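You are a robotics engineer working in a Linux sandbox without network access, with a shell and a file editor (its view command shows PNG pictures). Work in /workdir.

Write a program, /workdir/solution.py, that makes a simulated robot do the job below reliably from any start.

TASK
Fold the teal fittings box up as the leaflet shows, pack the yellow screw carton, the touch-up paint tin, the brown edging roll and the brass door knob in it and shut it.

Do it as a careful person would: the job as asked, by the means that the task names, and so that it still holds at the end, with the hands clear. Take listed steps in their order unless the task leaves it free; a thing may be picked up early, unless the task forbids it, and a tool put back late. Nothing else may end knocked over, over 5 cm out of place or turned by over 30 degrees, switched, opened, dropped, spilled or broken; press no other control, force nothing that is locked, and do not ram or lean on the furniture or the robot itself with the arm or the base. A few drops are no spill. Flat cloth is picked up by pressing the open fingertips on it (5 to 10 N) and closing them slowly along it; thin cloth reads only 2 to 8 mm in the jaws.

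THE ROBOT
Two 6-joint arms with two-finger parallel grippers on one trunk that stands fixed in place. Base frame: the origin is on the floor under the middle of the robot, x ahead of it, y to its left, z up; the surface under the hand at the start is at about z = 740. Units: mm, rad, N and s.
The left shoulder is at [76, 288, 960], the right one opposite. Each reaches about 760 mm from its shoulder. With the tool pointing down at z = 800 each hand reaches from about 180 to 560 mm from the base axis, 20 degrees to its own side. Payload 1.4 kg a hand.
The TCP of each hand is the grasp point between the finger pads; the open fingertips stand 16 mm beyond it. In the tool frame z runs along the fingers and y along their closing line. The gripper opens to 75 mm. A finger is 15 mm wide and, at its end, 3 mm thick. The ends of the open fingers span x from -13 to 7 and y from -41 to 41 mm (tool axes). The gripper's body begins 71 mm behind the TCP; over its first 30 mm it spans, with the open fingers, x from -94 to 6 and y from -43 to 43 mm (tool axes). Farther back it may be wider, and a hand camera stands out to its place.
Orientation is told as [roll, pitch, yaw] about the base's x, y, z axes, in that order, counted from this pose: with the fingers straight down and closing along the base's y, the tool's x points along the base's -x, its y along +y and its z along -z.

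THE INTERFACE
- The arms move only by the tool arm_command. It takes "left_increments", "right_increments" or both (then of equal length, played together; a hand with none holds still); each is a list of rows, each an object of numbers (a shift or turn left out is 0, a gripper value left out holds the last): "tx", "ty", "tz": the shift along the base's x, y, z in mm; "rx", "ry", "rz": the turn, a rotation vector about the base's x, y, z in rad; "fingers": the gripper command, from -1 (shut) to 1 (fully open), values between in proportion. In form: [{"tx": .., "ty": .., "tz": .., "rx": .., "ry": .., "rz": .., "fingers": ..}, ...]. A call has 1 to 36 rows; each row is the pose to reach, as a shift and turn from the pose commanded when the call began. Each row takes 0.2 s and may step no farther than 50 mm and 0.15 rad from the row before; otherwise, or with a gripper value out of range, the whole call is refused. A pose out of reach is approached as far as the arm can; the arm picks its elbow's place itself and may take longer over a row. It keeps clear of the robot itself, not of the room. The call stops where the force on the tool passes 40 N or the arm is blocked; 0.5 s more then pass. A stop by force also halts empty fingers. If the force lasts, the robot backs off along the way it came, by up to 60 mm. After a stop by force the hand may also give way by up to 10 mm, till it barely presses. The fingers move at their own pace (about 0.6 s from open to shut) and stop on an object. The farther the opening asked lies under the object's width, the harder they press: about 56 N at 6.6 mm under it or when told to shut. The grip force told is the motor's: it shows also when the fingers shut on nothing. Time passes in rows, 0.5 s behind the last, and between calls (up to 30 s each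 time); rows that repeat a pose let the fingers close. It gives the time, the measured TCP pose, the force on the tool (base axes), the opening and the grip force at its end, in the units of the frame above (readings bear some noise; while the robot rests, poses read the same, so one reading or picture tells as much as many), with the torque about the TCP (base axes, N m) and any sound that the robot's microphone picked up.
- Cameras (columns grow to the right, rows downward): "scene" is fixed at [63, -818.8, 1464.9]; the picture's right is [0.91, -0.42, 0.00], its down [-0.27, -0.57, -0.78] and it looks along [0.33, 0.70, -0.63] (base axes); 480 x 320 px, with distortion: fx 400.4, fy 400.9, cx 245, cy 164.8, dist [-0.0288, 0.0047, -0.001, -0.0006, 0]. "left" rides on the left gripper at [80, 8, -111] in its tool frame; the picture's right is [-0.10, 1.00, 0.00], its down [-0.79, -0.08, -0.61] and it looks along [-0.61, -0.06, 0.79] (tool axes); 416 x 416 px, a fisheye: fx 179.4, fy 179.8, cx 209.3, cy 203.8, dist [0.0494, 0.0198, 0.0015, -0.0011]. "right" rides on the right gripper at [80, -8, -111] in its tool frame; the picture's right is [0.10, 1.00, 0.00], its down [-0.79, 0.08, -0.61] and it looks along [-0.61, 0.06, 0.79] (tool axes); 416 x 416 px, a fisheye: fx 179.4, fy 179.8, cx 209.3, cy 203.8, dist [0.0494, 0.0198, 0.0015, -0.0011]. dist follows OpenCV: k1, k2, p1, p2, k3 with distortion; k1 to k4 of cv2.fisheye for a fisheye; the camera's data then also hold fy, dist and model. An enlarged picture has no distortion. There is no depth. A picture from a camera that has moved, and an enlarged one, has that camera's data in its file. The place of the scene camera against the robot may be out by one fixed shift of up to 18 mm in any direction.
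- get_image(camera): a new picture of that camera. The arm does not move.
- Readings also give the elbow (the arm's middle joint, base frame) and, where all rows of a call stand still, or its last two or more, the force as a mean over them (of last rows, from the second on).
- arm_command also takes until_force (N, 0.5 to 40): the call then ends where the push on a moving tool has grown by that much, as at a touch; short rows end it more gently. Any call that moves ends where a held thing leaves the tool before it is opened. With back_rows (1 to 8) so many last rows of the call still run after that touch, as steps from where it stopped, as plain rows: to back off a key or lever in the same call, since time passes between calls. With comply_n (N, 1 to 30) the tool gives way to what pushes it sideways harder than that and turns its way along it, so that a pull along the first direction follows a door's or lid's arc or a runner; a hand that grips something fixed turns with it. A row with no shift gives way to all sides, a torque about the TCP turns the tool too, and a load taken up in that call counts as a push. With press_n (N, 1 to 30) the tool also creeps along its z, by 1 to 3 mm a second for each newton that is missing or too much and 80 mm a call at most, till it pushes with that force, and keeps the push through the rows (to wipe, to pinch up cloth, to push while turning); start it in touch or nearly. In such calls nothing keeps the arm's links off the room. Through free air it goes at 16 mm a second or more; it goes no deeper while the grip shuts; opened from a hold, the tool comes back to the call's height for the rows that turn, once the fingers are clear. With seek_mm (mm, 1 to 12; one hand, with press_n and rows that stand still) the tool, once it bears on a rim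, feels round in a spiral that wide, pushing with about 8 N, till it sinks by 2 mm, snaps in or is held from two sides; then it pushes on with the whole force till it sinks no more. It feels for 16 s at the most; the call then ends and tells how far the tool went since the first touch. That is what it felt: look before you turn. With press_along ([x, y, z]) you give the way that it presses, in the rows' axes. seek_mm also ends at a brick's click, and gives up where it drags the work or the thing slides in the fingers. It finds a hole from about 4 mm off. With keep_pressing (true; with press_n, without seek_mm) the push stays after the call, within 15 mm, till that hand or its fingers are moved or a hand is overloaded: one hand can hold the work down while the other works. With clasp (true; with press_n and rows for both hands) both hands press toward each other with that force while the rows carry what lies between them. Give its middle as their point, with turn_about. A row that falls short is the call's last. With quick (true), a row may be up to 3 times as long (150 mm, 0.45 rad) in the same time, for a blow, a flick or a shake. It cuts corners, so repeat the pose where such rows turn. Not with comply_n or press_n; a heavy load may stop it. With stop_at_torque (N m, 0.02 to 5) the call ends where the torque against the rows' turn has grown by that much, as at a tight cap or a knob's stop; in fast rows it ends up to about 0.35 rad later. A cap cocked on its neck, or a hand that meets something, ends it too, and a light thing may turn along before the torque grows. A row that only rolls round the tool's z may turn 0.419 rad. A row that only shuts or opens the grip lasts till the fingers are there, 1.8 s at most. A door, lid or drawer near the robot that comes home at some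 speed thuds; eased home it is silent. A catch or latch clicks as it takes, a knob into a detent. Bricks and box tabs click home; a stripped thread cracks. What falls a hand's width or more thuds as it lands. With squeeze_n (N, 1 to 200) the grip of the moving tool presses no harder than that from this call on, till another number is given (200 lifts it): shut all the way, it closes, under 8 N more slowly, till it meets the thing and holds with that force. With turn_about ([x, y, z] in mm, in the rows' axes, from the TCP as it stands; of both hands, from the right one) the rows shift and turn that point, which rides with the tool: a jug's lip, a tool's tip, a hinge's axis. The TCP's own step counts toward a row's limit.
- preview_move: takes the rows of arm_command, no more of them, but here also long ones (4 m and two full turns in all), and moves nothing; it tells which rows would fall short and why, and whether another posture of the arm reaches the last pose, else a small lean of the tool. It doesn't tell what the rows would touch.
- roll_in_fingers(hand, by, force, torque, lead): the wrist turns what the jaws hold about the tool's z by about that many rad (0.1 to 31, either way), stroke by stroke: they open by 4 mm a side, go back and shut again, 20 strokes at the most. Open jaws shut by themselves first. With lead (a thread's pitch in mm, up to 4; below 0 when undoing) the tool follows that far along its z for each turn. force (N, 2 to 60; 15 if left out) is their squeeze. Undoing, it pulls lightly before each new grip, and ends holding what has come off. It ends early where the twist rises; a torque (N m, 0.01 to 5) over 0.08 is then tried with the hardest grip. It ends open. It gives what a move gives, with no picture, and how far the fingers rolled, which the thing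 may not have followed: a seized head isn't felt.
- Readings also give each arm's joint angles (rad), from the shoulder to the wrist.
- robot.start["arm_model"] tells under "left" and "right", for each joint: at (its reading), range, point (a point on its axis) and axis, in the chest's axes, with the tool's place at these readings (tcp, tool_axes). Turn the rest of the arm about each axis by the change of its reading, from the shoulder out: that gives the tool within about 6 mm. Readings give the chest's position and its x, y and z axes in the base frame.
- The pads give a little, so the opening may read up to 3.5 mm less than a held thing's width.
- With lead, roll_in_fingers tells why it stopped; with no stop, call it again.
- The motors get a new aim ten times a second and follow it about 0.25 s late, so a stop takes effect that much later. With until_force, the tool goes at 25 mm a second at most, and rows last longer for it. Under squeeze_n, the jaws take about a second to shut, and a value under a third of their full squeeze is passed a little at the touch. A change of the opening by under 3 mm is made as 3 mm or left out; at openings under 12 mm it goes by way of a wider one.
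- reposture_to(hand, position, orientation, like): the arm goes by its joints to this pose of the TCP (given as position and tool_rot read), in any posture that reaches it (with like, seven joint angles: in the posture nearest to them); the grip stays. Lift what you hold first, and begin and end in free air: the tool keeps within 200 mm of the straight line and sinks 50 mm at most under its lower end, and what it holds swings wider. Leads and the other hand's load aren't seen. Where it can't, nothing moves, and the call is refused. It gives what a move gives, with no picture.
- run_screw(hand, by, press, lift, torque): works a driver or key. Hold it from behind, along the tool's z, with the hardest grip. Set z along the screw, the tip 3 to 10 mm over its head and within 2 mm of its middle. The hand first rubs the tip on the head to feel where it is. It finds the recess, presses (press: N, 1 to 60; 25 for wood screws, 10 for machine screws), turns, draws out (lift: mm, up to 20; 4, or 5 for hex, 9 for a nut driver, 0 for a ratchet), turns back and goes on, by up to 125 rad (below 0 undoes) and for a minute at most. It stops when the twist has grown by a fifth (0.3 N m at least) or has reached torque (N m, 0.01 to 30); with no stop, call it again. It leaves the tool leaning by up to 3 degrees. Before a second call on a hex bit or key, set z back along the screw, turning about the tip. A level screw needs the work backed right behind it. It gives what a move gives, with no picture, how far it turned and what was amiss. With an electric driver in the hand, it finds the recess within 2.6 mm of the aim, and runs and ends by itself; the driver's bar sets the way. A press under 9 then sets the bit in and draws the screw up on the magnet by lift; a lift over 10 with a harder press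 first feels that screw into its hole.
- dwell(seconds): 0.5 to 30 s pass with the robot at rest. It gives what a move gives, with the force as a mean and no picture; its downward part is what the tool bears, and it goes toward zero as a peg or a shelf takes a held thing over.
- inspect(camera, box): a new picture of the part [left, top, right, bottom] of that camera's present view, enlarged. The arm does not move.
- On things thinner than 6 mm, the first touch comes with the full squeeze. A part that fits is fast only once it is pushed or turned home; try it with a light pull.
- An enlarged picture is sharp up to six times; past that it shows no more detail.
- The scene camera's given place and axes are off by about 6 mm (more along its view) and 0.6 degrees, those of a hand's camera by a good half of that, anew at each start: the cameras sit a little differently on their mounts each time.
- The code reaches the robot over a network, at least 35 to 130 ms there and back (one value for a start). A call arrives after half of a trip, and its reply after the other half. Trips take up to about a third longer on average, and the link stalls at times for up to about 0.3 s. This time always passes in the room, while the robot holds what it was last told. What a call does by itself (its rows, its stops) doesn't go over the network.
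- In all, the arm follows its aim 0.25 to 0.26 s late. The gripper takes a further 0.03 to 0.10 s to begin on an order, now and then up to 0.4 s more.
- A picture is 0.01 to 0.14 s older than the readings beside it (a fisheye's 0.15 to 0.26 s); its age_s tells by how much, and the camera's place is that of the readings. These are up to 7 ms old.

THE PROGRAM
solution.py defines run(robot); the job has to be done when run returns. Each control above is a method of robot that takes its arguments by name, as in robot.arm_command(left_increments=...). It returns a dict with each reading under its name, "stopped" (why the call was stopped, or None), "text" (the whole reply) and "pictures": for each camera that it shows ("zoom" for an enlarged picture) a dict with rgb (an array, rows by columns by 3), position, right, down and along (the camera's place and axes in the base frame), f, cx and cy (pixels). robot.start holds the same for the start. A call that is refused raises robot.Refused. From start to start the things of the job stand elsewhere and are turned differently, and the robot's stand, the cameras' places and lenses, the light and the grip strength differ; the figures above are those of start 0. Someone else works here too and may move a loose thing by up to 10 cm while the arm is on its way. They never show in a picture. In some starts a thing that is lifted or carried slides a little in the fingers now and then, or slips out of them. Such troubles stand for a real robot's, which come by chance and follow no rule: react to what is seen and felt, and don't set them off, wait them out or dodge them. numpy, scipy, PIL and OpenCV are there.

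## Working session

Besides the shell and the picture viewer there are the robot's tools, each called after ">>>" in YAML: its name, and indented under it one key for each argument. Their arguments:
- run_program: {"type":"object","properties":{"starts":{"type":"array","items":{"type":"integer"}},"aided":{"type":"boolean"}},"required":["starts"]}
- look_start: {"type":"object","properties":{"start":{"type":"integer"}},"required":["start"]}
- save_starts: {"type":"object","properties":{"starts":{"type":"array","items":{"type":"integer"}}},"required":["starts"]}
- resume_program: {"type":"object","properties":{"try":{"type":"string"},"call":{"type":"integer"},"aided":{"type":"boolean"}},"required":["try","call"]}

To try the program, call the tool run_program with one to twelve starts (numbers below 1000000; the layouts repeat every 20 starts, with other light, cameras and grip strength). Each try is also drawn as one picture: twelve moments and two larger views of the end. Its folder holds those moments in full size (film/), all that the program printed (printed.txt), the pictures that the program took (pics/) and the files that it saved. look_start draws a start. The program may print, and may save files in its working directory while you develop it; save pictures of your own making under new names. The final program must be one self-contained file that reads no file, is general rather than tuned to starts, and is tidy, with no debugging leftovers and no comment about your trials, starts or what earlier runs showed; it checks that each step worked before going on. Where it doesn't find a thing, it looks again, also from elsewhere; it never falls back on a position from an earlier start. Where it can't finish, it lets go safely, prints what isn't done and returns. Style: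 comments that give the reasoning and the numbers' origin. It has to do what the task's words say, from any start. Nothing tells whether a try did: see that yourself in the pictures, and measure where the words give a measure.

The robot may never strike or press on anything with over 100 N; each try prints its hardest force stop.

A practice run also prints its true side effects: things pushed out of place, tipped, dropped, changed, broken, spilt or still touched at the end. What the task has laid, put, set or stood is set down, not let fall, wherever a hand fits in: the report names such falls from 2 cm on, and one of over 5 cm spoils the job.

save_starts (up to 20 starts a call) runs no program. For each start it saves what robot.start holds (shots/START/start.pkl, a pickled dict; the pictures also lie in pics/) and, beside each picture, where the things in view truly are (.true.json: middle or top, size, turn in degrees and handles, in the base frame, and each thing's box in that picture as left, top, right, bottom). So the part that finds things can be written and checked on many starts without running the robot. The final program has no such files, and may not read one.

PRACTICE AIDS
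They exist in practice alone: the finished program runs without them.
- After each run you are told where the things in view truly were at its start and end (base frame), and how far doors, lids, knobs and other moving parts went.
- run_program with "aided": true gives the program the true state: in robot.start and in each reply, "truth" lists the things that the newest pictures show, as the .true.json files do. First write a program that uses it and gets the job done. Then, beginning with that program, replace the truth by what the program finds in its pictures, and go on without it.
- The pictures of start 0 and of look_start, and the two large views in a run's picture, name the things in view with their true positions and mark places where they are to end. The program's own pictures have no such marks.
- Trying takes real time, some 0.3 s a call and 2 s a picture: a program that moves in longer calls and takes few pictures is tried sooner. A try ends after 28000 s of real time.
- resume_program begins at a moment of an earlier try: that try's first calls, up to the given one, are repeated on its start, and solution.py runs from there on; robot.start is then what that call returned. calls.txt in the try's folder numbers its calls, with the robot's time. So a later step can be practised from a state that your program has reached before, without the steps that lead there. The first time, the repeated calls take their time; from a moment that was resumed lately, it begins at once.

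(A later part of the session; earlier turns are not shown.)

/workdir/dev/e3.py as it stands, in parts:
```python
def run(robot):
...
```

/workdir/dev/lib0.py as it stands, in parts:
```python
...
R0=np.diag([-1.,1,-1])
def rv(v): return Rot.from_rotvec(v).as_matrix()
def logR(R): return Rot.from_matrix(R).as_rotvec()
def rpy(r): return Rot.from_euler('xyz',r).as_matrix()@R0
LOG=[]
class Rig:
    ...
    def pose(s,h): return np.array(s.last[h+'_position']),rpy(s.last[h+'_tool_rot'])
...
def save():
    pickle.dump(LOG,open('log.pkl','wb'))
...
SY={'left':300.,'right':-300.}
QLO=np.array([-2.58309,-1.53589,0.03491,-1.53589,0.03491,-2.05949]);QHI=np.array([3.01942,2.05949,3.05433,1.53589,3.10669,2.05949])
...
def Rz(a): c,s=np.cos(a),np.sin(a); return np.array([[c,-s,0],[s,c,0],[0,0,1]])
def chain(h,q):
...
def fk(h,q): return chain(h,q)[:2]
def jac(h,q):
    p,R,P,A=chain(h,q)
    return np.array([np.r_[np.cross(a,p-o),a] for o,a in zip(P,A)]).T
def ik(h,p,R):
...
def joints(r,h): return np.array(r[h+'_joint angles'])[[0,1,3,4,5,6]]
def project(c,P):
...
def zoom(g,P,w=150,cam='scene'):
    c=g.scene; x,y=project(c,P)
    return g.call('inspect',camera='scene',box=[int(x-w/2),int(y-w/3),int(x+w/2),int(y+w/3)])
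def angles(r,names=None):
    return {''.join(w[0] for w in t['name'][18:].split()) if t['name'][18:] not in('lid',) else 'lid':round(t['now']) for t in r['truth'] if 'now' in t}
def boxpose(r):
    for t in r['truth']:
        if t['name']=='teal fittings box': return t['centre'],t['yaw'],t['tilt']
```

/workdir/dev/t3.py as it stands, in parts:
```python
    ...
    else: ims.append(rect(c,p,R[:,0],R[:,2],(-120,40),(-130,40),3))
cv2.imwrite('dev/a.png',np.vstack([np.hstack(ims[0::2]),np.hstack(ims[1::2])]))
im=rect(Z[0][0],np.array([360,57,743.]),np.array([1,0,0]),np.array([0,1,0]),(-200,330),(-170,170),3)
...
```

```bash
cd /workdir; cat > dev/t7.py <<'E'
import sys,json;sys.path.insert(0,'dev')
from lib0 import *
from scipy.optimize import least_squares
np.set_printoptions(precision=1)
D=pickle.load(open('dev/D.pkl','rb'))
def grav(h,q):
    p,R,P,A=chain(h,q)
    pts=[(P[1]+P[2])/2,(P[2]+P[3])/2,P[3]*0.3+P[4]*0.7,P[4],p+R@[-44,0,-100]]
    ms=[1.24,0.85,0.46,0.35,0.7];first=[1,2,3,4,5]
    return np.array([sum(m*np.cross(x-P[j],[0,0,-9.81])@A[j] for x,m,f in zip(pts,ms,first) if f>=j) for j in range(6)])/1000
def model(d,x,mode):
    q=d['q']+x[:6]/1000; k=15
    tau=grav(d['h'],d['q'])
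    if 'g' in mode: q=q+np.r_[0,x[k:k+5]]*tau/1000;k+=5
    if 'b' in mode: q=q+x[k:k+6]*np.sign(d['dq'])/1000;k+=6
    if 's' in mode: q=q+np.r_[0,0,0,x[k:k+3]]*np.tanh(tau/0.05)/1000;k+=3
    if 'c' in mode: q=q+x[k:k+6]*(d['q']-[.5,.6,1.6,.8,1.57,0])/1000;k+=6
    p,R=fk(d['h'],q)
    pc=p+R@(d['mp']+x[6:9]);Rc=R@rv(x[9:12]/1000)@d['mR']
    B=Rz(x[14]/1000); o=np.array([400,0,0])
    return B@(pc-o)+o+[x[12],x[13],0],B@Rc
for run in('006_start6','006_start10'):
 for h in SY:
  S=[d for d in D if d['run']==run and d['h']==h and d['n']>60]
  for mode in('','g','b','s','c','gb','gs','gc'):
    n=15+5*('g' in mode)+6*('b' in mode)+3*('s' in mode)+6*('c' in mode)
    sd=np.r_[[50]*6,[2]*3,[6]*3,.3,.3,5,[30]*(n-15)]
    def res(x,raw=False):
        o=[]
        for d in S:
            p,R=model(d,x,mode);e=np.r_[p-d['p'],logR(R@d['R'].T)]
            if raw: 
                t=fk(h,d['q'])[1]@-d['mp']; o.append(np.r_[e[:3]+np.cross(e[3:],t),e[3:]*57.3])
            else: o.append(np.linalg.cholesky(np.linalg.inv(d['cov']+np.diag([.3**2]*3+[.001**2]*3))).T@e)
        return np.array(o) if raw else np.r_[np.concatenate(o),x/sd]
    f=least_squares(res,np.zeros(n),max_nfev=8)
    print(run[4:],h,mode.ljust(2),'cost %.0f'%(2*f.cost),'rms',np.round(res(f.x,True).std(0),2).tolist(),'off',f.x[:6].round(),'mnt',f.x[6:9],f.x[15:])
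E
python3 dev/t7.py
```

```text
start6 left    cost 721 rms [1.35, 1.08, 1.33, 0.37, 0.23, 0.25] off [-18.   3.  10.   2. -34. -21.] mnt [-2.5 -2.  -4.7] []
start6 left g  cost 589 rms [1.18, 1.05, 1.13, 0.28, 0.19, 0.25] off [-19.   5.  -3.   3. -35. -22.] mnt [-2.5 -2.4 -2.6] [-0.5  2.6  7.1  3.2  0. ]
start6 left b  cost 444 rms [1.28, 0.9, 1.15, 0.25, 0.15, 0.19] off [-18.   6.   4.   4. -36. -21.] mnt [-2.3 -2.3 -4.2] [-2.2 -0.9 -0.5 -3.4 -2.1 -1.8]
start6 left s  cost 558 rms [1.2, 0.9, 1.13, 0.27, 0.18, 0.25] off [-19.   0.  10.   2. -35. -22.] mnt [-2.3 -2.5 -3.1] [5.4 0.1 0. ]
start6 left c  cost 475 rms [1.12, 0.96, 1.15, 0.26, 0.2, 0.15] off [-16.   7.   4.   3. -36. -20.] mnt [-2.5 -2.4 -4.2] [-13.7 -10.1  -5.   -7.4  -4.   -2.6]
start6 left gb cost 380 rms [1.14, 0.89, 1.05, 0.22, 0.13, 0.2] off [-19.   6.  -9.   3. -37. -22.] mnt [-2.3 -2.5 -2.9] [-0.4  3.2  4.7 -1.1 -0.  -2.  -0.8 -1.1 -3.1 -2.6 -1.6]
start6 left gs cost 535 rms [1.17, 0.91, 1.08, 0.26, 0.17, 0.25] off [-20.   3.   7.   3. -36. -22.] mnt [-2.3 -2.6 -2.6] [-0.3  0.3  3.4 10.  -0.   4.2 -1.   0. ]
start6 left gc cost 451 rms [0.99, 1.02, 1.08, 0.25, 0.2, 0.16] off [-16.  13.   6.   2. -36. -20.] mnt [-2.4 -2.4 -3.9] [ -0.8  -0.7  14.  -43.1   0.  -14.   -0.9  -1.1   5.9 -21.5  -2.4]
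start6 right    cost 2482 rms [1.58, 1.48, 1.55, 0.44, 0.48, 0.56] off [ -9.  -9.  26. -34. -22. -24.] mnt [ 3.8  0.4 -7.8] []
start6 right g  cost 2163 rms [1.64, 1.29, 1.45, 0.42, 0.31, 0.58] off [-11. -33.  27. -32. -25. -24.] mnt [ 4.1  0.5 -5. ] [ 1.8 -0.1 15.3 14.4  0. ]
start6 right b  cost 1434 rms [1.31, 0.98, 1.45, 0.39, 0.4, 0.31] off [ -8.  -7.  21. -31. -22. -20.] mnt [ 4.   0.5 -7.6] [-4.1 -2.1 -0.8 -2.8 -2.7 -7.5]
start6 right s  cost 2329 rms [1.71, 1.37, 1.54, 0.44, 0.41, 0.56] off [ -9.  -8.  21. -33. -22. -24.] mnt [ 3.9  0.3 -7.3] [ 5.  -0.3  0. ]
start6 right c  cost 1775 rms [1.16, 1.19, 1.27, 0.4, 0.31, 0.53] off [ -9.  -8.  24. -35. -27. -27.] mnt [ 4.3  0.4 -7.8] [-15.4  -7.4 -14.1 -16.9  -6.9  -3.3]
start6 right gb cost 1072 rms [1.27, 0.74, 1.16, 0.42, 0.25, 0.33] off [ -9. -38.  22. -33. -25. -19.] mnt [ 4.2  0.3 -5.7] [ 2.8  0.3 17.1 12.1  0.  -4.  -4.8 -1.7  0.4 -2.3 -8. ]
start6 right gs cost 2089 rms [1.61, 1.38, 1.42, 0.4, 0.29, 0.56] off [-10. -33.  25. -32. -24. -23.] mnt [ 4.2  0.5 -5.3] [ 2.   0.1  9.7 57.3 -0.   3.8 -8.7  0. ]
start6 right gc cost 1725 rms [1.23, 1.2, 1.25, 0.4, 0.28, 0.53] off [ -9. -46.  29. -32. -26. -26.] mnt [ 4.3  0.2 -7.5] [  4.4  -1.7  -0.5  36.3  -0.  -15.2 -32.4 -10.1 -15.    7.2  -3.2]
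start10 left    cost 535 rms [1.28, 0.73, 0.94, 0.24, 0.13, 0.17] off [-22.   1.   5.  18. -29. -42.] mnt [ 4.3  0.4 -3.7] []
start10 left g  cost 484 rms [1.33, 0.66, 0.87, 0.23, 0.15, 0.16] off [-22.  -9.  11.  16. -29. -41.] mnt [ 4.4  0.2 -3. ] [ 1.  -1.8  9.   3.1  0. ]
start10 left b  cost 409 rms [0.97, 0.56, 0.9, 0.25, 0.13, 0.15] off [-22.   5.   2.  18. -30. -43.] mnt [ 3.9  0.3 -4.2] [-2.4 -0.1 -0.3 -1.8 -0.5 -0.4]
start10 left s  cost 532 rms [1.27, 0.74, 0.95, 0.24, 0.15, 0.16] off [-22.   0.   6.  14. -29. -42.] mnt [ 4.3  0.3 -3.4] [4.6 0.7 0. ]
start10 left c  cost 430 rms [1.08, 0.62, 0.81, 0.24, 0.15, 0.17] off [-20.   5.  -2.  20. -29. -42.] mnt [ 4.4  0.2 -3.8] [-9.7  5.1 -0.9 -5.6 -2.7 -0.1]
start10 left gb cost 366 rms [1.0, 0.51, 0.8, 0.23, 0.14, 0.13] off [-22. -10.   6.  16. -30. -42.] mnt [ 4.   0.1 -3.4] [ 1.4 -1.1  8.6  6.4 -0.  -2.5 -0.6  0.3 -0.8 -0.2 -0.1]
start10 left gs cost 447 rms [1.24, 0.72, 0.87, 0.2, 0.18, 0.15] off [-22.  -8.  11.  14. -30. -42.] mnt [ 4.3  0.2 -2.9] [  1.   -1.7   8.5 -35.5  -0.    3.1   7.2   0. ]
start10 left gc cost 407 rms [1.05, 0.64, 0.81, 0.22, 0.15, 0.17] off [-21.  11. -13.  20. -29. -41.] mnt [ 4.4  0.2 -3.4] [-0.8  2.3  4.7 57.1  0.  -8.2 16.6  4.3 -1.1 17.8 -0.1]
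start10 right    cost 255 rms [0.76, 0.84, 0.65, 0.15, 0.16, 0.12] off [-14.  -4.  19.  -8. -17.  75.] mnt [ 1.3 -0.8 -1.4] []
start10 right g  cost 186 rms [0.63, 0.83, 0.58, 0.11, 0.13, 0.12] off [-14.  -8.   2.  -7. -16.  77.] mnt [ 1.4 -0.6  0.6] [-0.1  3.6  7.3 13.2  0. ]
start10 right b  cost 168 rms [0.69, 0.65, 0.54, 0.12, 0.15, 0.09] off [-14.  -3.  15.  -5. -17.  75.] mnt [ 1.7 -0.6 -1. ] [-1.8 -0.6  0.2 -0.7 -1.2 -0.7]
start10 right s  cost 213 rms [0.82, 0.84, 0.63, 0.11, 0.12, 0.12] off [-14.  -8.  19.  -6. -16.  75.] mnt [ 1.5 -0.7  0. ] [2.6 1.5 0. ]
start10 right c  cost 206 rms [0.71, 0.86, 0.66, 0.12, 0.12, 0.12] off [-14.  -8.  18.  -5. -17.  76.] mnt [ 1.6 -0.6  0.3] [-2.3 -4.1 -5.9 -8.2 -6.   0.3]
start10 right gb cost 124 rms [0.6, 0.61, 0.53, 0.11, 0.12, 0.09] off [-14.  -9.   3.  -6. -16.  76.] mnt [ 1.9 -0.5  0.5] [ 0.   3.   7.1 10.6  0.  -1.7 -0.5 -0.4 -0.6 -1.  -0.9]
start10 right gs cost 184 rms [0.62, 0.82, 0.58, 0.11, 0.13, 0.12] off [-14.  -8.   1.  -7. -16.  77.] mnt [ 1.4 -0.5  0.7] [-0.2  3.9  5.9 22.1 -0.   0.8 -1.3  0. ]
start10 right gc cost 183 rms [0.59, 0.82, 0.58, 0.11, 0.13, 0.12] off [-14.   1.  -2.  -8. -16.  77.] mnt [ 1.4 -0.5  0.4] [-1.1  4.4  8.6  2.3  0.  -2.6  6.1  0.2  1.4 -5.   0.2]
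```

```bash
cd /workdir; cat > dev/t8.py <<'E'
import sys,json;sys.path.insert(0,'dev')
from lib0 import *
np.set_printoptions(precision=2)
for run in('006_start6','006_start10'):
  L=pickle.load(open(f'runs/{run}/log.pkl','rb'))
  for h in SY:
    E=[];T=[];Q=[];DQ=[];prev=None
    for n,kw,r,cmd in L:
        if 'left_position' not in r: continue
        q=ik(h,np.array(r[h+'_position']),rpy(r[h+'_tool_rot']))
        if n=='arm_command' and h+'_increments' in kw:
            qc=ik(h,*cmd[h]);J=jac(h,q);J[:3]/=1000
            E.append(qc-q);T.append(J.T@np.r_[r[h+'_contact_force'],r[h+'_moment']]);Q.append(q)
        if n=='dwell' and abs(r[h+'_position'][1])<250: print('dwell',(q-prev)*1000)
        prev=q
    E=np.array(E);T=np.array(T)
    print(run,h,[ (np.polyfit(E[:,j],T[:,j],1).round(2).tolist(),round(np.corrcoef(E[:,j],T[:,j])[0,1],2)) for j in range(6)])
    if h=='right': print((E[:24]*1000).round().astype(int).T)
E
python3 dev/t8.py | sed 's/np.float64//g'
```

```text
dwell [-0.5  -0.48  0.41  0.04  0.09  0.49]
dwell [-1.55 -0.75  0.05 -0.85 -1.58  0.44]
dwell [ 1.14  0.93 -1.08  2.87  1.61 -0.69]
006_start6 left [([-24.61, -0.01], (-0.27)), ([8.51, 0.17], (0.22)), ([-104.73, -0.01], (-0.76)), ([53.96, 0.06], (0.58)), ([-4.33, 0.02], (-0.24)), ([-7.67, 0.02], (-0.44))]
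dwell [-0.13  0.38 -0.54  2.77  0.3  -1.72]
dwell [-0.77  0.15 -0.63  0.21 -0.37 -0.72]
dwell [-0.1   0.32 -0.08 -1.09  0.98  1.83]
006_start6 right [([-37.66, 0.03], (-0.29)), ([3.26, 0.11], (0.08)), ([-78.76, -0.08], (-0.78)), ([30.2, 0.04], (0.45)), ([2.79, 0.02], (0.12)), ([-8.53, 0.01], (-0.42))]
[[  3   0  -2  -6   0   4   6  -6  -3  -2  -4  -2   2  -4   5  -3  -4  -5  -2   3   1  -1   1  -4]
 [ 16   7  16  14 -15 -19  -9 -12   9  12  10 -20 -17 -12 -16 -13  10   6  12  11  11  -1  13  12]
 [-14   4 -17  13   7   8  10   7  -7 -10   2   3   9   9  12   1  10   1  13 -14 -12   8 -21 -10]
 [ 10  -7  17 -16  12  -1 -10   4   6   7   1  -2 -11  -9 -13  -4 -11  -3 -18   2   4  -6  13  11]
 [-10  -9  -9 -11   5  12  13 -11  -9 -10 -12  -7   9  -3   8  -4 -10  -7 -13   7   7   5   7  -6]
 [ -5   2 -14   4   3   7   8  -9  12  11 -12  -5   2  -2  10  -7  -8  -6   3   1 -10  -8  -3   4]]
dwell [ 0.53 -1.09  2.85 -2.47 -0.65 -1.5 ]
dwell [-0.15  0.08  0.88 -0.89 -0.05 -0.15]
dwell [ 0.25 -0.18  2.1  -1.95  0.17  0.18]
006_start10 left [([-45.61, -0.14], (-0.37)), ([9.07, 0.0], (0.21)), ([-104.34, -0.17], (-0.73)), ([46.84, 0.1], (0.53)), ([2.56, 0.09], (0.1)), ([-4.18, -0.03], (-0.18))]
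dwell [ 0.35 -2.77  4.31 -3.97  0.42  0.8 ]
dwell [-0.08  0.13  0.66 -0.75  0.9  -0.47]
dwell [ 0.21 -1.21  1.13 -2.7  -0.64  0.14]
006_start10 right [([-27.74, 0.05], (-0.27)), ([5.85, 0.18], (0.15)), ([-86.04, 0.24], (-0.72)), ([41.63, 0.22], (0.53)), ([-1.14, -0.01], (-0.07)), ([-5.52, -0.02], (-0.31))]
[[  2  -1   3   2   7   6   4  -3  -1   1   1  -5   7   0   6  -1  -5  -5  -5   3  -2  -1  -1  -2]
 [ 23  20  16 -36 -26 -28 -26 -23  22  18   8  17 -22 -24 -22 -21  10   9 -13   4  16  13  -7 -22]
 [-11 -10  -4  28  -2  17  15  16 -25 -12 -13  -1  15  12   1   8  -6  -7   5  15 -15 -10  -2  11]
 [ -7   7  -1 -32   7 -12 -15 -17  -7 -10  11  15 -17  -7  11  -4  13   6  12 -17  14  13   3 -14]
 [-13 -12   2 -10  13  13   6  11  -7  -5   5  -8  14  -8  12  -5 -12  -8   4  10 -11  -3 -11  -8]
 [  3   3  -2  10  -7  -8   1  -6 -10  -6   4  -9  -7  -5  14   7 -12  -3   1 -14  -8 -11 -14  -9]]
```

```bash
cd /workdir; cat > dev/t8.py <<'E'
import sys,json;sys.path.insert(0,'dev')
from lib0 import *
from scipy.optimize import least_squares
np.set_printoptions(precision=1)
for run in('006_start6','006_start10'):
  L=pickle.load(open(f'runs/{run}/log.pkl','rb'))
  for h in SY:
    S=[];prev=None;pc=None;first=None
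    for n,kw,r,cmd in L:
        if 'left_position' not in r: continue
        if n=='reposture_to' and kw['hand']==h and first is None: first=np.r_[r[h+'_position']-np.array(kw['position']),np.array(r[h+'_tool_rot'])*1000]
        q=joints(r,h)
        if n=='arm_command' and h+'_increments' in kw:
            J=jac(h,q);J[:3]/=1000
            # play operator along the straight path
            p0,Ra=pc[h];p1,Rb=cmd[h];w=logR(Rb@Ra.T)
            path=[ik(h,p0+(p1-p0)*t,rv(w*t)@Ra) for t in np.linspace(0,1,12)]
            S.append((q,prev,np.array(path),np.linalg.inv(jac(h,path[-1])),J.T@np.r_[r[h+'_contact_force'],r[h+'_moment']]))
        prev=q;pc=cmd
    def res(x):
        o=[]
        for q,qp,path,Ji,T in S:
            d=Ji@np.r_[x[6:9],x[9:12]/1000]; z=qp.copy()
            for c in path[1:]: z=np.clip(z,c+d-x[:6]/1000,c+d+x[:6]/1000)
            o.append(q-z)
        return np.concatenate(o)*1000
    f=least_squares(res,np.r_[4,15,9,9,9,8,np.zeros(6)],diff_step=None,loss='soft_l1',f_scale=2)
    R=res(f.x).reshape(-1,6)
    print(run,h,'fric',f.x[:6],'off',f.x[6:],'first',first,'res',R.std(0))
    E=np.array([s[2][-1]+s[3]@np.r_[f.x[6:9],f.x[9:]/1000]-s[0] for s in S]);T=np.array([s[4] for s in S])
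    print([(round(np.polyfit(E[:,j],T[:,j],1)[0]),round(np.corrcoef(E[:,j],T[:,j])[0,1],2)) for j in range(6)])
    print('cart res',np.array([jac(h,s[0])@r/1000 for s,r in zip(S,R)]).std(0)*[1,1,1,57,57,57])
    if h=='right':print(R[:24].round().astype(int).T)
E
python3 dev/t8.py | sed 's/np.float64//g'
```

```text
006_start6 left fric [ 3.7 16.2  9.   9.6  9.7  8.6] off [-0.2  0.5 -0.9  1.9  1.6  0.2] first [ 1.   0.2 -1.  -1.   7.   5. ] res [2.2 3.3 4.5 4.6 2.4 2.8]
[(-20, (-0.22)), (8, (0.21)), (-107, (-0.75)), (55, (0.58)), (-4, (-0.24)), (-8, (-0.45))]
cart res [1.  0.8 1.  0.2 0.2 0.2]
006_start6 right fric [ 3.7 14.  11.4 12.4  8.5  6.2] off [-1.1 -0.7 -1.5 -2.3  3.5 -0.1] first [ 1.5 -0.8 -0.7 -4.   7.  -4. ] res [2.1 4.  5.5 5.5 2.7 3.2]
[(-28, (-0.23)), (3, (0.07)), (-84, (-0.8)), (31, (0.45)), (2, (0.1)), (-8, (-0.4))]
cart res [1.4 0.9 1.3 0.2 0.3 0.1]
[[ 2 -3  0  3  4 -1 -2  2  0 -2  0  0  1 -2 -2 -1  0  3  4  0  3 -1  2  1]
 [-2  0 -3 -2 -3  2  1 -4  3  1  0  4  2  2  0 -2  0  1 -1  1  2 -2  1  2]
 [-1 -2  2 -5  2 -2 -2  1 -9 -7  4  6 -1 -2 -2  2 -2  7 -4  1 -4  0  7 -5]
 [ 3  0 -6  4  3  1 -3  4  5  0 -9 -2  1 -3  1 -8  0  1  8 10  8 -7 -3  1]
 [ 1  1  1  2  0 -4 -4  4 -1 -1  2 -1  1 -4  2 -3  0 -2  4  0  2  4  0 -3]
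 [-1  0  9  2  2  0 -1  3 -5 -6  6  0  3 -5 -6 -1  2  0  3  0  5  2  1  1]]
006_start10 left fric [ 4.6 16.6  8.2 11.5 10.5  7.8] off [-0.4  0.6 -1.6  2.3  2.5 -0.3] first [ 0.1  0.3 -1.3  0.  14.  -1. ] res [2.1 3.7 5.1 5.2 2.8 3.1]
[(-47, (-0.39)), (8, (0.19)), (-108, (-0.71)), (47, (0.52)), (2, (0.09)), (-4, (-0.18))]
cart res [1.1 0.9 1.7 0.2 0.2 0.2]
006_start10 right fric [ 3.4 19.4 10.2 12.   9.4  8.6] off [-0.2 -0.2 -0.9 -1.9  2.2 -1.1] first [ 0.2  1.2 -1.9  7.  11.  -7. ] res [1.8 3.5 5.7 5.3 3.  2.4]
[(-28, (-0.27)), (6, (0.15)), (-85, (-0.73)), (44, (0.55)), (-1, (-0.08)), (-6, (-0.31))]
cart res [1.1 0.8 1.3 0.2 0.2 0.1]
[[  1   0   1   2  -2  -3  -1  -1  -2   0   3   2  -4  -3  -2  -2   1   0   6   0  -1   0   0  -2]
 [ -5  -4   2  12   4   6   5   1  -4  -1   0   0  -1   2  -1   1   7   0   0   2   0   4  -2  -2]
 [  2   3  -6 -15  -8  -6  -5  -5  16  10   4   1  -4  -1  -2   2  -2  -2   0  -3   6   1  13   1]
 [ -1   2   0  17   5  -1   2   4  -7  -4  -2  -2   6   3   2  -9  -3  -1   0   3   0   0 -16   2]
 [  2   1   5   0  -4  -4   1  -2  -5  -6   2  -4  -6  -3  -2  -4   2  -2   6  -1   1   0   0  -2]
 [  4   0  -2  -1  -3  -3   3  -4   0  -2   1   0  -2   1  -7  -3   3   1   1   5  -2   1   4  -1]]
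```

```bash
cd /workdir
cat > dev/ctl0.py <<'E'
A=np.array
FRIC=A([3.8,16,9.5,11.5,9.5,8])/1000
TIP=A([0,0,16.])
class Ctl:
    def __init__(s,robot,off):
        s.r=robot; s.last=robot.start; s.off={h:A(o)/1000 for h,o in off.items()}
        s.cmd={};s.des={};s.dir={};s.bias={};s.scene=None
        for h in SY: s.sync(h)
        LOG.append(('start',{},dict(robot.start),None))
    def q(s,h): return ik(h,A(s.last[h+'_position']),rpy(s.last[h+'_tool_rot']))
    def sync(s,h):
        s.des[h]=s.q(h); s.cmd[h]=fk(h,s.des[h]); s.dir[h]=np.zeros(6); s.bias[h]=np.zeros(6)
    def call(s,name,**kw):
        r=getattr(s.r,name)(**kw)
        if 'left_position' in r: s.last=r
        LOG.append((name,kw,r,dict(s.cmd)))
        return r
    def tip(s,h,q=None):
        p,R=fk(h,(s.q(h) if q is None else q)+s.off[h]); return p+R@TIP,R
    def aim(s,h): return s.tip(h,s.des[h])
    def home(s,h,p,r=(0,0,0)):
        s.call('reposture_to',hand=h,position=list(p),orientation=list(r)); s.sync(h); s.cmd[h]=(A(p,float),rpy(r))
    def move(s,step=25,rstep=0.1,hold=0,ff=1,**kw):
        hs=[h for h in SY if h in kw]; W={h:kw.pop(h) for h in hs}
        rows={h:[] for h in hs}; prev={h:s.aim(h) for h in hs}
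        for i in range(len(W[hs[0]])):
            n=1
            for h in hs:
                p,R,f=W[h][i]
                n=max(n,int(np.ceil(np.linalg.norm(p-prev[h][0])/step)),int(np.ceil(np.linalg.norm(logR(R@prev[h][1].T))/rstep)))
            for h in hs:
                p,R,f=W[h][i]; p=A(p,float); w=logR(R@prev[h][1].T)
                for k in range(1,n+1):
                    Rk=rv(w*k/n)@prev[h][1]; pk=prev[h][0]+(p-prev[h][0])*k/n
                    q=ik(h,pk-Rk@TIP,Rk)
                    if q is None or min((q-s.off[h]-QLO).min(),(QHI-q+s.off[h]).min())<0.02: raise Exception(f'reach {h} {pk} {q}')
                    q=q-s.off[h]
                    s.dir[h]=np.clip(s.dir[h]+(q-s.des[h])/0.0015,-1,1); s.des[h]=q
                    rows[h].append((*fk(h,q+ff*FRIC*s.dir[h]+s.bias[h]),f))
                prev[h]=(p,R)
        for h in hs: rows[h]+=[rows[h][-1]]*hold
        return s.send(rows,**kw)
    def send(s,rows,**kw):
        hs=list(rows)
        for a in range(0,len(rows[hs[0]]),36):
            args={}
            for h in hs:
                L=[]
                for p,R,f in rows[h][a:a+36]:
                    row=dict(zip(('tx','ty','tz','rx','ry','rz'),map(float,[*(p-s.cmd[h][0]),*logR(R@s.cmd[h][1].T)])))
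                    if f is not None: row['fingers']=float(f)
                    L.append(row)
                args[h+'_increments']=L; s.cmd[h]=(p,R)
            r=s.call('arm_command',**args,**kw)
            odd=[l for l in r['text'].split('\n') if not l.startswith(('t:','left_','right_','chest','left joints','right joints'))]
            if odd: print('   !!',odd)
            if r['stopped']:
                for h in hs: s.sync(h)
                break
        return r
    def settle(s,h,tol=0.8,n=4):
        for _ in range(n):
            e=s.des[h]-s.q(h)
            if np.linalg.norm(s.tip(h)[0]-s.aim(h)[0])<tol: break
            qc=ik(h,*s.cmd[h]); want=np.where(abs(e)>0.001,np.sign(e),s.dir[h])
            qc=qc+np.where(abs(e)>0.001,e,0)+FRIC*(want-s.dir[h])*0.85
            s.dir[h]=want; s.bias[h]=np.clip(qc-s.des[h]-FRIC*want,-0.02,0.02)
            s.send({h:[(*fk(h,qc),None)]})
class Box:
    def __init__(s,x,y,a): s.o=A([x,y,740.]); s.B=Rz(a)
    def p(s,u,v,z): return s.o+s.B@A([u,v,z],float)
    def inv(s,p): return s.B.T@(p-s.o)
    def R(s,yaw=0,lu=0,lv=0):
        "degrees; the tip points toward +u by lu and toward +v by lv"
        return s.B@rv(np.radians([lv,-lu,0]))@Rz(np.radians(yaw))@R0
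def truebox(r):
    c,y,t=boxpose(r); return Box(c[0],c[1],np.radians(y+90))
def show(g,b,h,tag=''):
    print(len(LOG)-1,tag,h[0],'aim',b.inv(g.aim(h)[0]),'is',b.inv(g.tip(h)[0]),'F',b.B.T@g.last[h+'_contact_force'],{k:v for k,v in angles(g.last).items() if v},boxpose(g.last))
OFF10={'left':[-22,1,5,18,-29,-42],'right':[-14,-4,19,-8,-17,75]}
E
cat > dev/e4.py <<'E'
def run(robot):
    g=Ctl(robot,OFF10); g.scene=robot.start['pictures']['scene']; b=truebox(robot.start)
    try:
        g.home('left',[330,150,900]); g.home('right',[330,-250,900])
        RL=b.R(0,15,-15); RR=b.R(0,0,25)
        g.move(left=[(b.p(0,0,30),RL,-1)],right=[(b.p(0,-158,30),RR,-1)])
        show(g,b,'left');show(g,b,'right')
        g.settle('left');g.settle('right')
        show(g,b,'left');show(g,b,'right')
        for z in(10,5,0,-5,-10,-15):
            g.move(left=[(b.p(0,0,z),RL,None)],step=4,hold=2); show(g,b,'left')
            print((ik('left',*g.cmd['left'])-g.q('left'))*1000)
        for z in(8,4,2,0,-2):
            g.move(right=[(b.p(0,-158,z),RR,None)],step=4,hold=2); show(g,b,'right')
        for v in(-150,-145,-140,-135):
            g.move(right=[(b.p(0,v,-1),RR,None)],step=3,hold=2); show(g,b,'right')
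        zoom(g,b.p(0,-120,20),90)
        for z in(3,7,11,15):
            g.move(right=[(b.p(0,-135,z),RR,None)],step=2,hold=2); show(g,b,'right')
        zoom(g,b.p(0,-120,20),90)
    finally: save()
E
cat dev/lib0.py dev/ctl0.py dev/e4.py > solution.py
```

```text
(no output)
```

>>> run_program:
  starts: [10]
  aided: true

```text
start 10: the program ran to its end; ended at 40 s after 32 calls; force stops 0; side effects: spares is still touched; picture: runs/007_start10/film.png
truly, at the start (base frame, mm): teal fittings box middle [431.0, -42.0, 741.0], turned -97.0 degrees; yellow screw carton middle [265.0, 130.0, 752.0], turned -71.0 degrees; teal fittings box inside top [432.0, -42.0, 743.0], turned -97.0 degrees; touch-up paint tin middle [520.0, 223.0, 755.0], turned 151.0 degrees; brown edging roll middle [305.0, -261.0, 751.0], turned -140.0 degrees; brass door knob middle [456.0, -322.0, 753.0], turned -138.0 degrees; teal fittings box left front ear middle [345.0, 91.0, 742.0], turned to 0.0 degrees (shut 90.0, open 0.0); teal fittings box right front ear middle [314.0, -149.0, 741.0], turned to -0.0 degrees (shut 90.0, open 0.0); teal fittings box right side middle [415.0, -162.0, 741.0], turned to 0.0 degrees (shut 90.0, open 0.0); teal fittings box wall top middle [304.0, -26.0, 741.0], turned to -0.0 degrees (shut 90.0, open 0.0); teal fittings box inner wall middle [277.0, -22.0, 741.0], turned to -0.0 degrees (shut 90.0, open 0.0); teal fittings box front wall middle [331.0, -29.0, 741.0], turned to -0.0 degrees (shut 90.0, open 0.0); teal fittings box left side middle [446.0, 78.0, 741.0], turned to 0.0 degrees (shut 90.0, open 0.0); teal fittings box right back ear middle [515.0, -174.0, 742.0], turned to 0.0 degrees (shut 90.0,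 open 0.0); teal fittings box left back ear middle [545.0, 65.0, 741.0], turned to 0.0 degrees (shut 90.0, open 0.0); teal fittings box back wall middle [531.0, -55.0, 741.0], turned to -0.0 degrees (shut 90.0, open 0.0)
truly, at the end (base frame, mm): teal fittings box middle [431.0, -42.0, 741.0], turned -97.0 degrees; yellow screw carton middle [265.0, 130.0, 752.0], turned -71.0 degrees; teal fittings box inside top [433.0, -43.0, 743.0], turned -97.0 degrees; brown edging roll middle [305.0, -261.0, 751.0], turned -140.0 degrees; brass door knob middle [456.0, -322.0, 753.0], turned -138.0 degrees; teal fittings box right side middle [416.0, -162.0, 741.0], turned to 0.0 degrees (shut 90.0, open 0.0); teal fittings box right back ear middle [515.0, -175.0, 742.0], turned to 0.1 degrees (shut 90.0, open 0.0); teal fittings box front wall middle [331.0, -29.0, 741.0], turned to 0.0 degrees (shut 90.0, open 0.0); teal fittings box back wall middle [531.0, -55.0, 741.0], turned to 0.0 degrees (shut 90.0, open 0.0); teal fittings box right front ear middle [314.0, -149.0, 742.0], turned to 0.0 degrees (shut 90.0, open 0.0); teal fittings box left side middle [446.0, 77.0, 741.0], turned to 0.0 degrees (shut 90.0, open 0.0); teal fittings box wall top middle [304.0, -26.0, 741.0], turned to -0.0 degrees (shut 90.0, open 0.0); teal fittings box inner wall middle [277.0, -23.0, 741.0], turned to -0.0 degrees (shut 90.0, open 0.0); teal fittings box left front ear middle [345.0, 90.0, 742.0], turned to -0.0 degrees (shut 90.0, open 0.0); teal fittings box left back ear middle [546.0, 64.0, 741.0], turned to 0.0 degrees (shut 90.0, open 0.0); teal fittings box right lid wing middle [615.0, -177.0, 741.0], turned to 0.0 degrees (shut 90.0, open 0.0)
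truly, parts that move: teal fittings box left front ear turns from 90 (shut) to 0 (open) degrees: 0 at the start, 0 to 0 on the way, -0 at the end; teal fittings box right front ear turns from 90 (shut) to 0 (open) degrees: -0 at the start, -0 to -0 on the way, 0 at the end; teal fittings box right side turns from 90 (shut) to 0 (open) degrees: 0 at the start, 0 to 0 on the way, 0 at the end; teal fittings box wall top turns from 90 (shut) to 0 (open) degrees: -0 at the start, -0 to -0 on the way, -0 at the end; teal fittings box inner wall turns from 90 (shut) to 0 (open) degrees: -0 at the start, -0 to -0 on the way, -0 at the end; teal fittings box front wall turns from 90 (shut) to 0 (open) degrees: -0 at the start, -0 to -0 on the way, 0 at the end; teal fittings box left side turns from 90 (shut) to 0 (open) degrees: 0 at the start, 0 to 0 on the way, 0 at the end; teal fittings box right back ear turns from 90 (shut) to 0 (open) degrees: 0 at the start, 0 to 0.1 on the way, 0.1 at the end
 0)
11  l aim [-0. -0. 30.] is [ 1.8 -0.4 30.1] F [-0.7  0.2 -0.7] {} ([431.0, -42.0, 741.0], -97.0, 0)
11  r aim [  -0. -158.   30.] is [   0.6 -157.2   28.6] F [ 0.6 -0.6  1.4] {} ([431.0, -42.0, 741.0], -97.0, 0)
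12  l aim [ 0. -0. 10.] is [ 2.4 -0.6 13.5] F [-0.6 -0.5  1.2] {} ([431.0, -42.0, 741.0], -97.0, 0)
[ -1.6  14.2   8.2 -10.3  -9.3   0.7]
13  l aim [ 0. -0.  5.] is [ 0.9 -0.1  8.3] F [-1.  -0.6  0.9] {} ([431.0, -42.0, 741.0], -97.0, 0)
[ -2.4  16.8   3.  -10.5  -9.3   1.4]
14  l aim [-0.  0.  0.] is [ 1.3 -0.1  6. ] F [-0.9  1.   2.2] {} ([431.0, -42.0, 741.0], -97.0, 0)
[ -1.8  21.4   6.4 -18.5  -9.1   1.9]
15  l aim [-0. -0. -5.] is [ 1.3 -0.2  5.5] F [-2.3  1.4  5.1] {} ([431.0, -42.0, 741.0], -97.0, 0)
[ -2.   30.7   8.8 -30.2  -9.2   1.8]
16  l aim [  0.  -0. -10.] is [ 1.1 -0.4  5.1] F [-2.9  2.   6.5] {} ([431.0, -42.0, 741.0], -97.0, 0)
[ -2.7  41.    9.7 -41.3  -9.5   1.1]
17  l aim [  0.  -0. -15.] is [ 1.  -0.5  4.8] F [-4.   3.2  8.4] {} ([431.0, -42.0, 741.0], -97.0, 0)
[ -2.5  52.    9.1 -50.6  -7.7   1.3]
18  r aim [  -0. -158.    8.] is [  -1.4 -157.7    7.1] F [ 0.4 -0.2  2.6] {} ([431.0, -42.0, 741.0], -97.0, 0)
19  r aim [  -0. -158.    4.] is [  -1.4 -157.8    3.4] F [0.6 0.6 1.1] {} ([431.0, -42.0, 741.0], -97.0, 0)
20  r aim [  -0. -158.    2.] is [  -1.3 -157.5    1.2] F [ 0.8 -0.4  2.7] {} ([431.0, -42.0, 741.0], -97.0, 0)
21  r aim [  -0. -158.    0.] is [  -1.4 -157.4   -0.7] F [-1.  -0.8  1.6] {} ([431.0, -42.0, 741.0], -97.0, 0)
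22  r aim [  -0. -158.   -2.] is [  -1.2 -157.    -2.2] F [0.3 0.2 2.4] {} ([431.0, -42.0, 741.0], -97.0, 0)
23  r aim [   0. -150.   -1.] is [   5.4 -149.2    0.4] F [-3.8 -1.4  0.9] {} ([431.0, -42.0, 741.0], -97.0, 0)
24  r aim [   0. -145.   -1.] is [   3.9 -144.     0.3] F [-1.2 -1.6  1.4] {} ([431.0, -42.0, 741.0], -97.0, 0)
25  r aim [  -0. -140.   -1.] is [   3.5 -142.5   -0. ] F [-2.4 -2.6  2.7] {} ([431.0, -42.0, 741.0], -97.0, 0)
26  r aim [   0. -135.   -1.] is [   3.6 -142.2   -0.2] F [-3.4 -4.5  4.2] {} ([431.0, -42.0, 741.0], -97.0, 0)
28  r aim [  -0. -135.    3.] is [   2.9 -138.4    2.6] F [ 2.2 -0.1 -1.1] {} ([431.0, -42.0, 741.0], -97.0, 0)
29  r aim [  -0. -135.    7.] is [   4.3 -137.2    5.7] F [ 1.6 -0.8 -1.3] {} ([431.0, -42.0, 741.0], -97.0, 0)
30  r aim [  -0. -135.   11.] is [   3.8 -137.4    9.9] F [ 0.9 -0.8 -2.5] {} ([431.0, -42.0, 741.0], -97.0, 0)
31  r aim [  -0. -135.   15.] is [   2.7 -137.5   13.6] F [ 0.7 -0.6 -2.5] {} ([431.0, -42.0, 741.0], -97.0, 0)
```

```bash
cd /workdir; cat $(ls -d runs/* | tail -1)/printed.txt
```

```text
3  l aim [-0. -0. 30.] is [-3.2  0.1 28.8] F [-8.3  5.9  1.5] {} ([431.0, -42.0, 741.0], -97.0, 0)
3  r aim [  -0. -158.   30.] is [  -0.2 -158.    28.7] F [-4.   0.4  1.5] {} ([431.0, -42.0, 741.0], -97.0, 0)
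11  l aim [-0. -0. 30.] is [ 1.8 -0.4 30.1] F [-0.7  0.2 -0.7] {} ([431.0, -42.0, 741.0], -97.0, 0)
11  r aim [  -0. -158.   30.] is [   0.6 -157.2   28.6] F [ 0.6 -0.6  1.4] {} ([431.0, -42.0, 741.0], -97.0, 0)
12  l aim [ 0. -0. 10.] is [ 2.4 -0.6 13.5] F [-0.6 -0.5  1.2] {} ([431.0, -42.0, 741.0], -97.0, 0)
[ -1.6  14.2   8.2 -10.3  -9.3   0.7]
13  l aim [ 0. -0.  5.] is [ 0.9 -0.1  8.3] F [-1.  -0.6  0.9] {} ([431.0, -42.0, 741.0], -97.0, 0)
[ -2.4  16.8   3.  -10.5  -9.3   1.4]
14  l aim [-0.  0.  0.] is [ 1.3 -0.1  6. ] F [-0.9  1.   2.2] {} ([431.0, -42.0, 741.0], -97.0, 0)
[ -1.8  21.4   6.4 -18.5  -9.1   1.9]
15  l aim [-0. -0. -5.] is [ 1.3 -0.2  5.5] F [-2.3  1.4  5.1] {} ([431.0, -42.0, 741.0], -97.0, 0)
[ -2.   30.7   8.8 -30.2  -9.2   1.8]
16  l aim [  0.  -0. -10.] is [ 1.1 -0.4  5.1] F [-2.9  2.   6.5] {} ([431.0, -42.0, 741.0], -97.0, 0)
[ -2.7  41.    9.7 -41.3  -9.5   1.1]
17  l aim [  0.  -0. -15.] is [ 1.  -0.5  4.8] F [-4.   3.2  8.4] {} ([431.0, -42.0, 741.0], -97.0, 0)
[ -2.5  52.    9.1 -50.6  -7.7   1.3]
18  r aim [  -0. -158.    8.] is [  -1.4 -157.7    7.1] F [ 0.4 -0.2  2.6] {} ([431.0, -42.0, 741.0], -97.0, 0)
19  r aim [  -0. -158.    4.] is [  -1.4 -157.8    3.4] F [0.6 0.6 1.1] {} ([431.0, -42.0, 741.0], -97.0, 0)
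20  r aim [  -0. -158.    2.] is [  -1.3 -157.5    1.2] F [ 0.8 -0.4  2.7] {} ([431.0, -42.0, 741.0], -97.0, 0)
21  r aim [  -0. -158.    0.] is [  -1.4 -157.4   -0.7] F [-1.  -0.8  1.6] {} ([431.0, -42.0, 741.0], -97.0, 0)
22  r aim [  -0. -158.   -2.] is [  -1.2 -157.    -2.2] F [0.3 0.2 2.4] {} ([431.0, -42.0, 741.0], -97.0, 0)
23  r aim [   0. -150.   -1.] is [   5.4 -149.2    0.4] F [-3.8 -1.4  0.9] {} ([431.0, -42.0, 741.0], -97.0, 0)
24  r aim [   0. -145.   -1.] is [   3.9 -144.     0.3] F [-1.2 -1.6  1.4] {} ([431.0, -42.0, 741.0], -97.0, 0)
25  r aim [  -0. -140.   -1.] is [   3.5 -142.5   -0. ] F [-2.4 -2.6  2.7] {} ([431.0, -42.0, 741.0], -97.0, 0)
26  r aim [   0. -135.   -1.] is [   3.6 -142.2   -0.2] F [-3.4 -4.5  4.2] {} ([431.0, -42.0, 741.0], -97.0, 0)
28  r aim [  -0. -135.    3.] is [   2.9 -138.4    2.6] F [ 2.2 -0.1 -1.1] {} ([431.0, -42.0, 741.0], -97.0, 0)
29  r aim [  -0. -135.    7.] is [   4.3 -137.2    5.7] F [ 1.6 -0.8 -1.3] {} ([431.0, -42.0, 741.0], -97.0, 0)
30  r aim [  -0. -135.   11.] is [   3.8 -137.4    9.9] F [ 0.9 -0.8 -2.5] {} ([431.0, -42.0, 741.0], -97.0, 0)
31  r aim [  -0. -135.   15.] is [   2.7 -137.5   13.6] F [ 0.7 -0.6 -2.5] {} ([431.0, -42.0, 741.0], -97.0, 0)
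```

```bash
cd /workdir; cat > dev/mont.py <<'E'
import sys,glob,cv2,numpy as np
run=sorted(glob.glob('runs/*'))[-1] if sys.argv[1]=='-' else sys.argv[1]
pat=sys.argv[2] if len(sys.argv)>2 else 'zoom'
fs=[f for f in sorted(glob.glob(run+'/pics/*.png')) if any(p in f for p in pat.split(',')) and '/000_' not in f]
sl=eval('slice('+sys.argv[3]+')') if len(sys.argv)>3 else slice(None)
fs=fs[sl]
cols=int(sys.argv[4]) if len(sys.argv)>4 else min(3,len(fs))
ims=[]
for f in fs:
    im=cv2.imread(f)
    if im.shape[0]!=320 and any('zoom' in x and cv2.imread(x).shape[0]==320 for x in fs): im=np.hstack([cv2.resize(im,(320,320)),np.zeros((320,160,3),np.uint8)])
    cv2.putText(im,f.split('/')[-1][:-4],(4,16),0,0.5,(0,255,255),1);ims.append(im)
while len(ims)%cols: ims.append(ims[0]*0)
cv2.imwrite('dev/a.png',np.vstack([np.hstack(ims[i:i+cols]) for i in range(0,len(ims),cols)]))
E
python3 dev/mont.py -
```

```text
(no output)
```

View /workdir/dev/a.png

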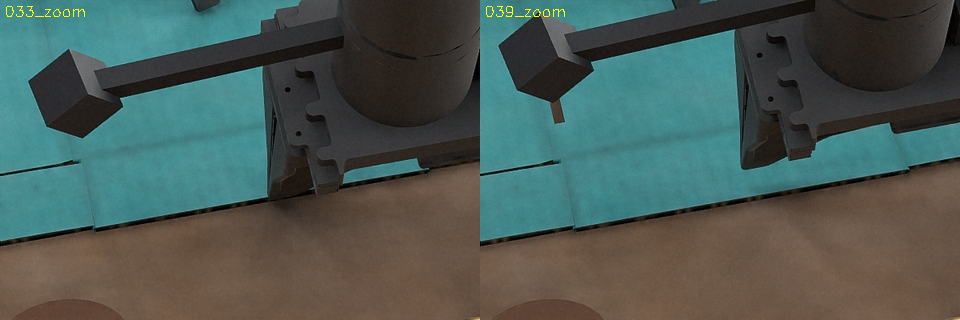

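```bash
cd /workdir; cat >> dev/ctl0.py <<'E'
def hzoom(g,h,P=None,w=70):
    c=g.hcam[h] if hasattr(g,'hcam') and h in g.hcam else None
    m=1 if h=='left' else -1
    cam=dict(position=A([80,8*m,-111.]),right=A([-0.1*m,1,0]),down=A([-0.79,-0.08*m,-0.61]),along=A([-0.61,-0.06*m,0.79]),f=179.4,cx=208,cy=208,model='fisheye',dist=[0.05,0.02,0,0])
    x,y=project(cam,TIP if P is None else P)
    return g.call('inspect',camera=h,box=[int(x-w/2),int(y-w/2),int(x+w/2),int(y+w/2)])
def sh(g,b,h,tag=''):
    print(len(LOG)-1,tag,h[0],b.inv(g.aim(h)[0]),b.inv(g.tip(h)[0]),'F',(b.B.T@g.last[h+'_contact_force']).round().astype(int),' '.join(f'{k}{v}' for k,v in angles(g.last).items() if v))
E
cat > dev/e4.py <<'E'
def run(robot):
    g=Ctl(robot,OFF10); g.scene=robot.start['pictures']['scene']; b=truebox(robot.start)
    try:
        g.home('left',[330,150,900]); g.home('right',[330,-250,900])
        RL=b.R(0,15,-15); RR=b.R(0,0,25)
        g.move(left=[(b.p(0,20,30),RL,-1)],right=[(b.p(0,-158,30),RR,-1)])
        g.move(left=[(b.p(0,20,-35),RL,None)],step=6); sh(g,b,'left')
        for name,lean,f in(('closed25',25,-1),('closed0',0,-1),('open30',30,1),('open8',8,1)):
            RR=b.R(0,0,lean); d=RR@A([0,37.5,0])*(f>0)
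            def go(v,z,**k):
                g.move(right=[(b.p(0,v,z)+d,RR,f)],**k)
            go(-158,30,hold=3); go(-158,-10,step=5); sh(g,b,'right',name)
            go(-125,-8,step=4); sh(g,b,'right',d.round())
            hzoom(g,'right',A([0,-37.5*(f>0),16]))
            for z in(-2,4,10,16,22):
                go(-125,z,step=2); sh(g,b,'right')
            hzoom(g,'right',A([0,-37.5*(f>0),16]))
            print(boxpose(g.last))
            if angles(g.last).get('rs',0)>3: break
    finally: save()
E
cat dev/lib0.py dev/ctl0.py dev/e4.py > solution.py
```

```text
(no output)
```

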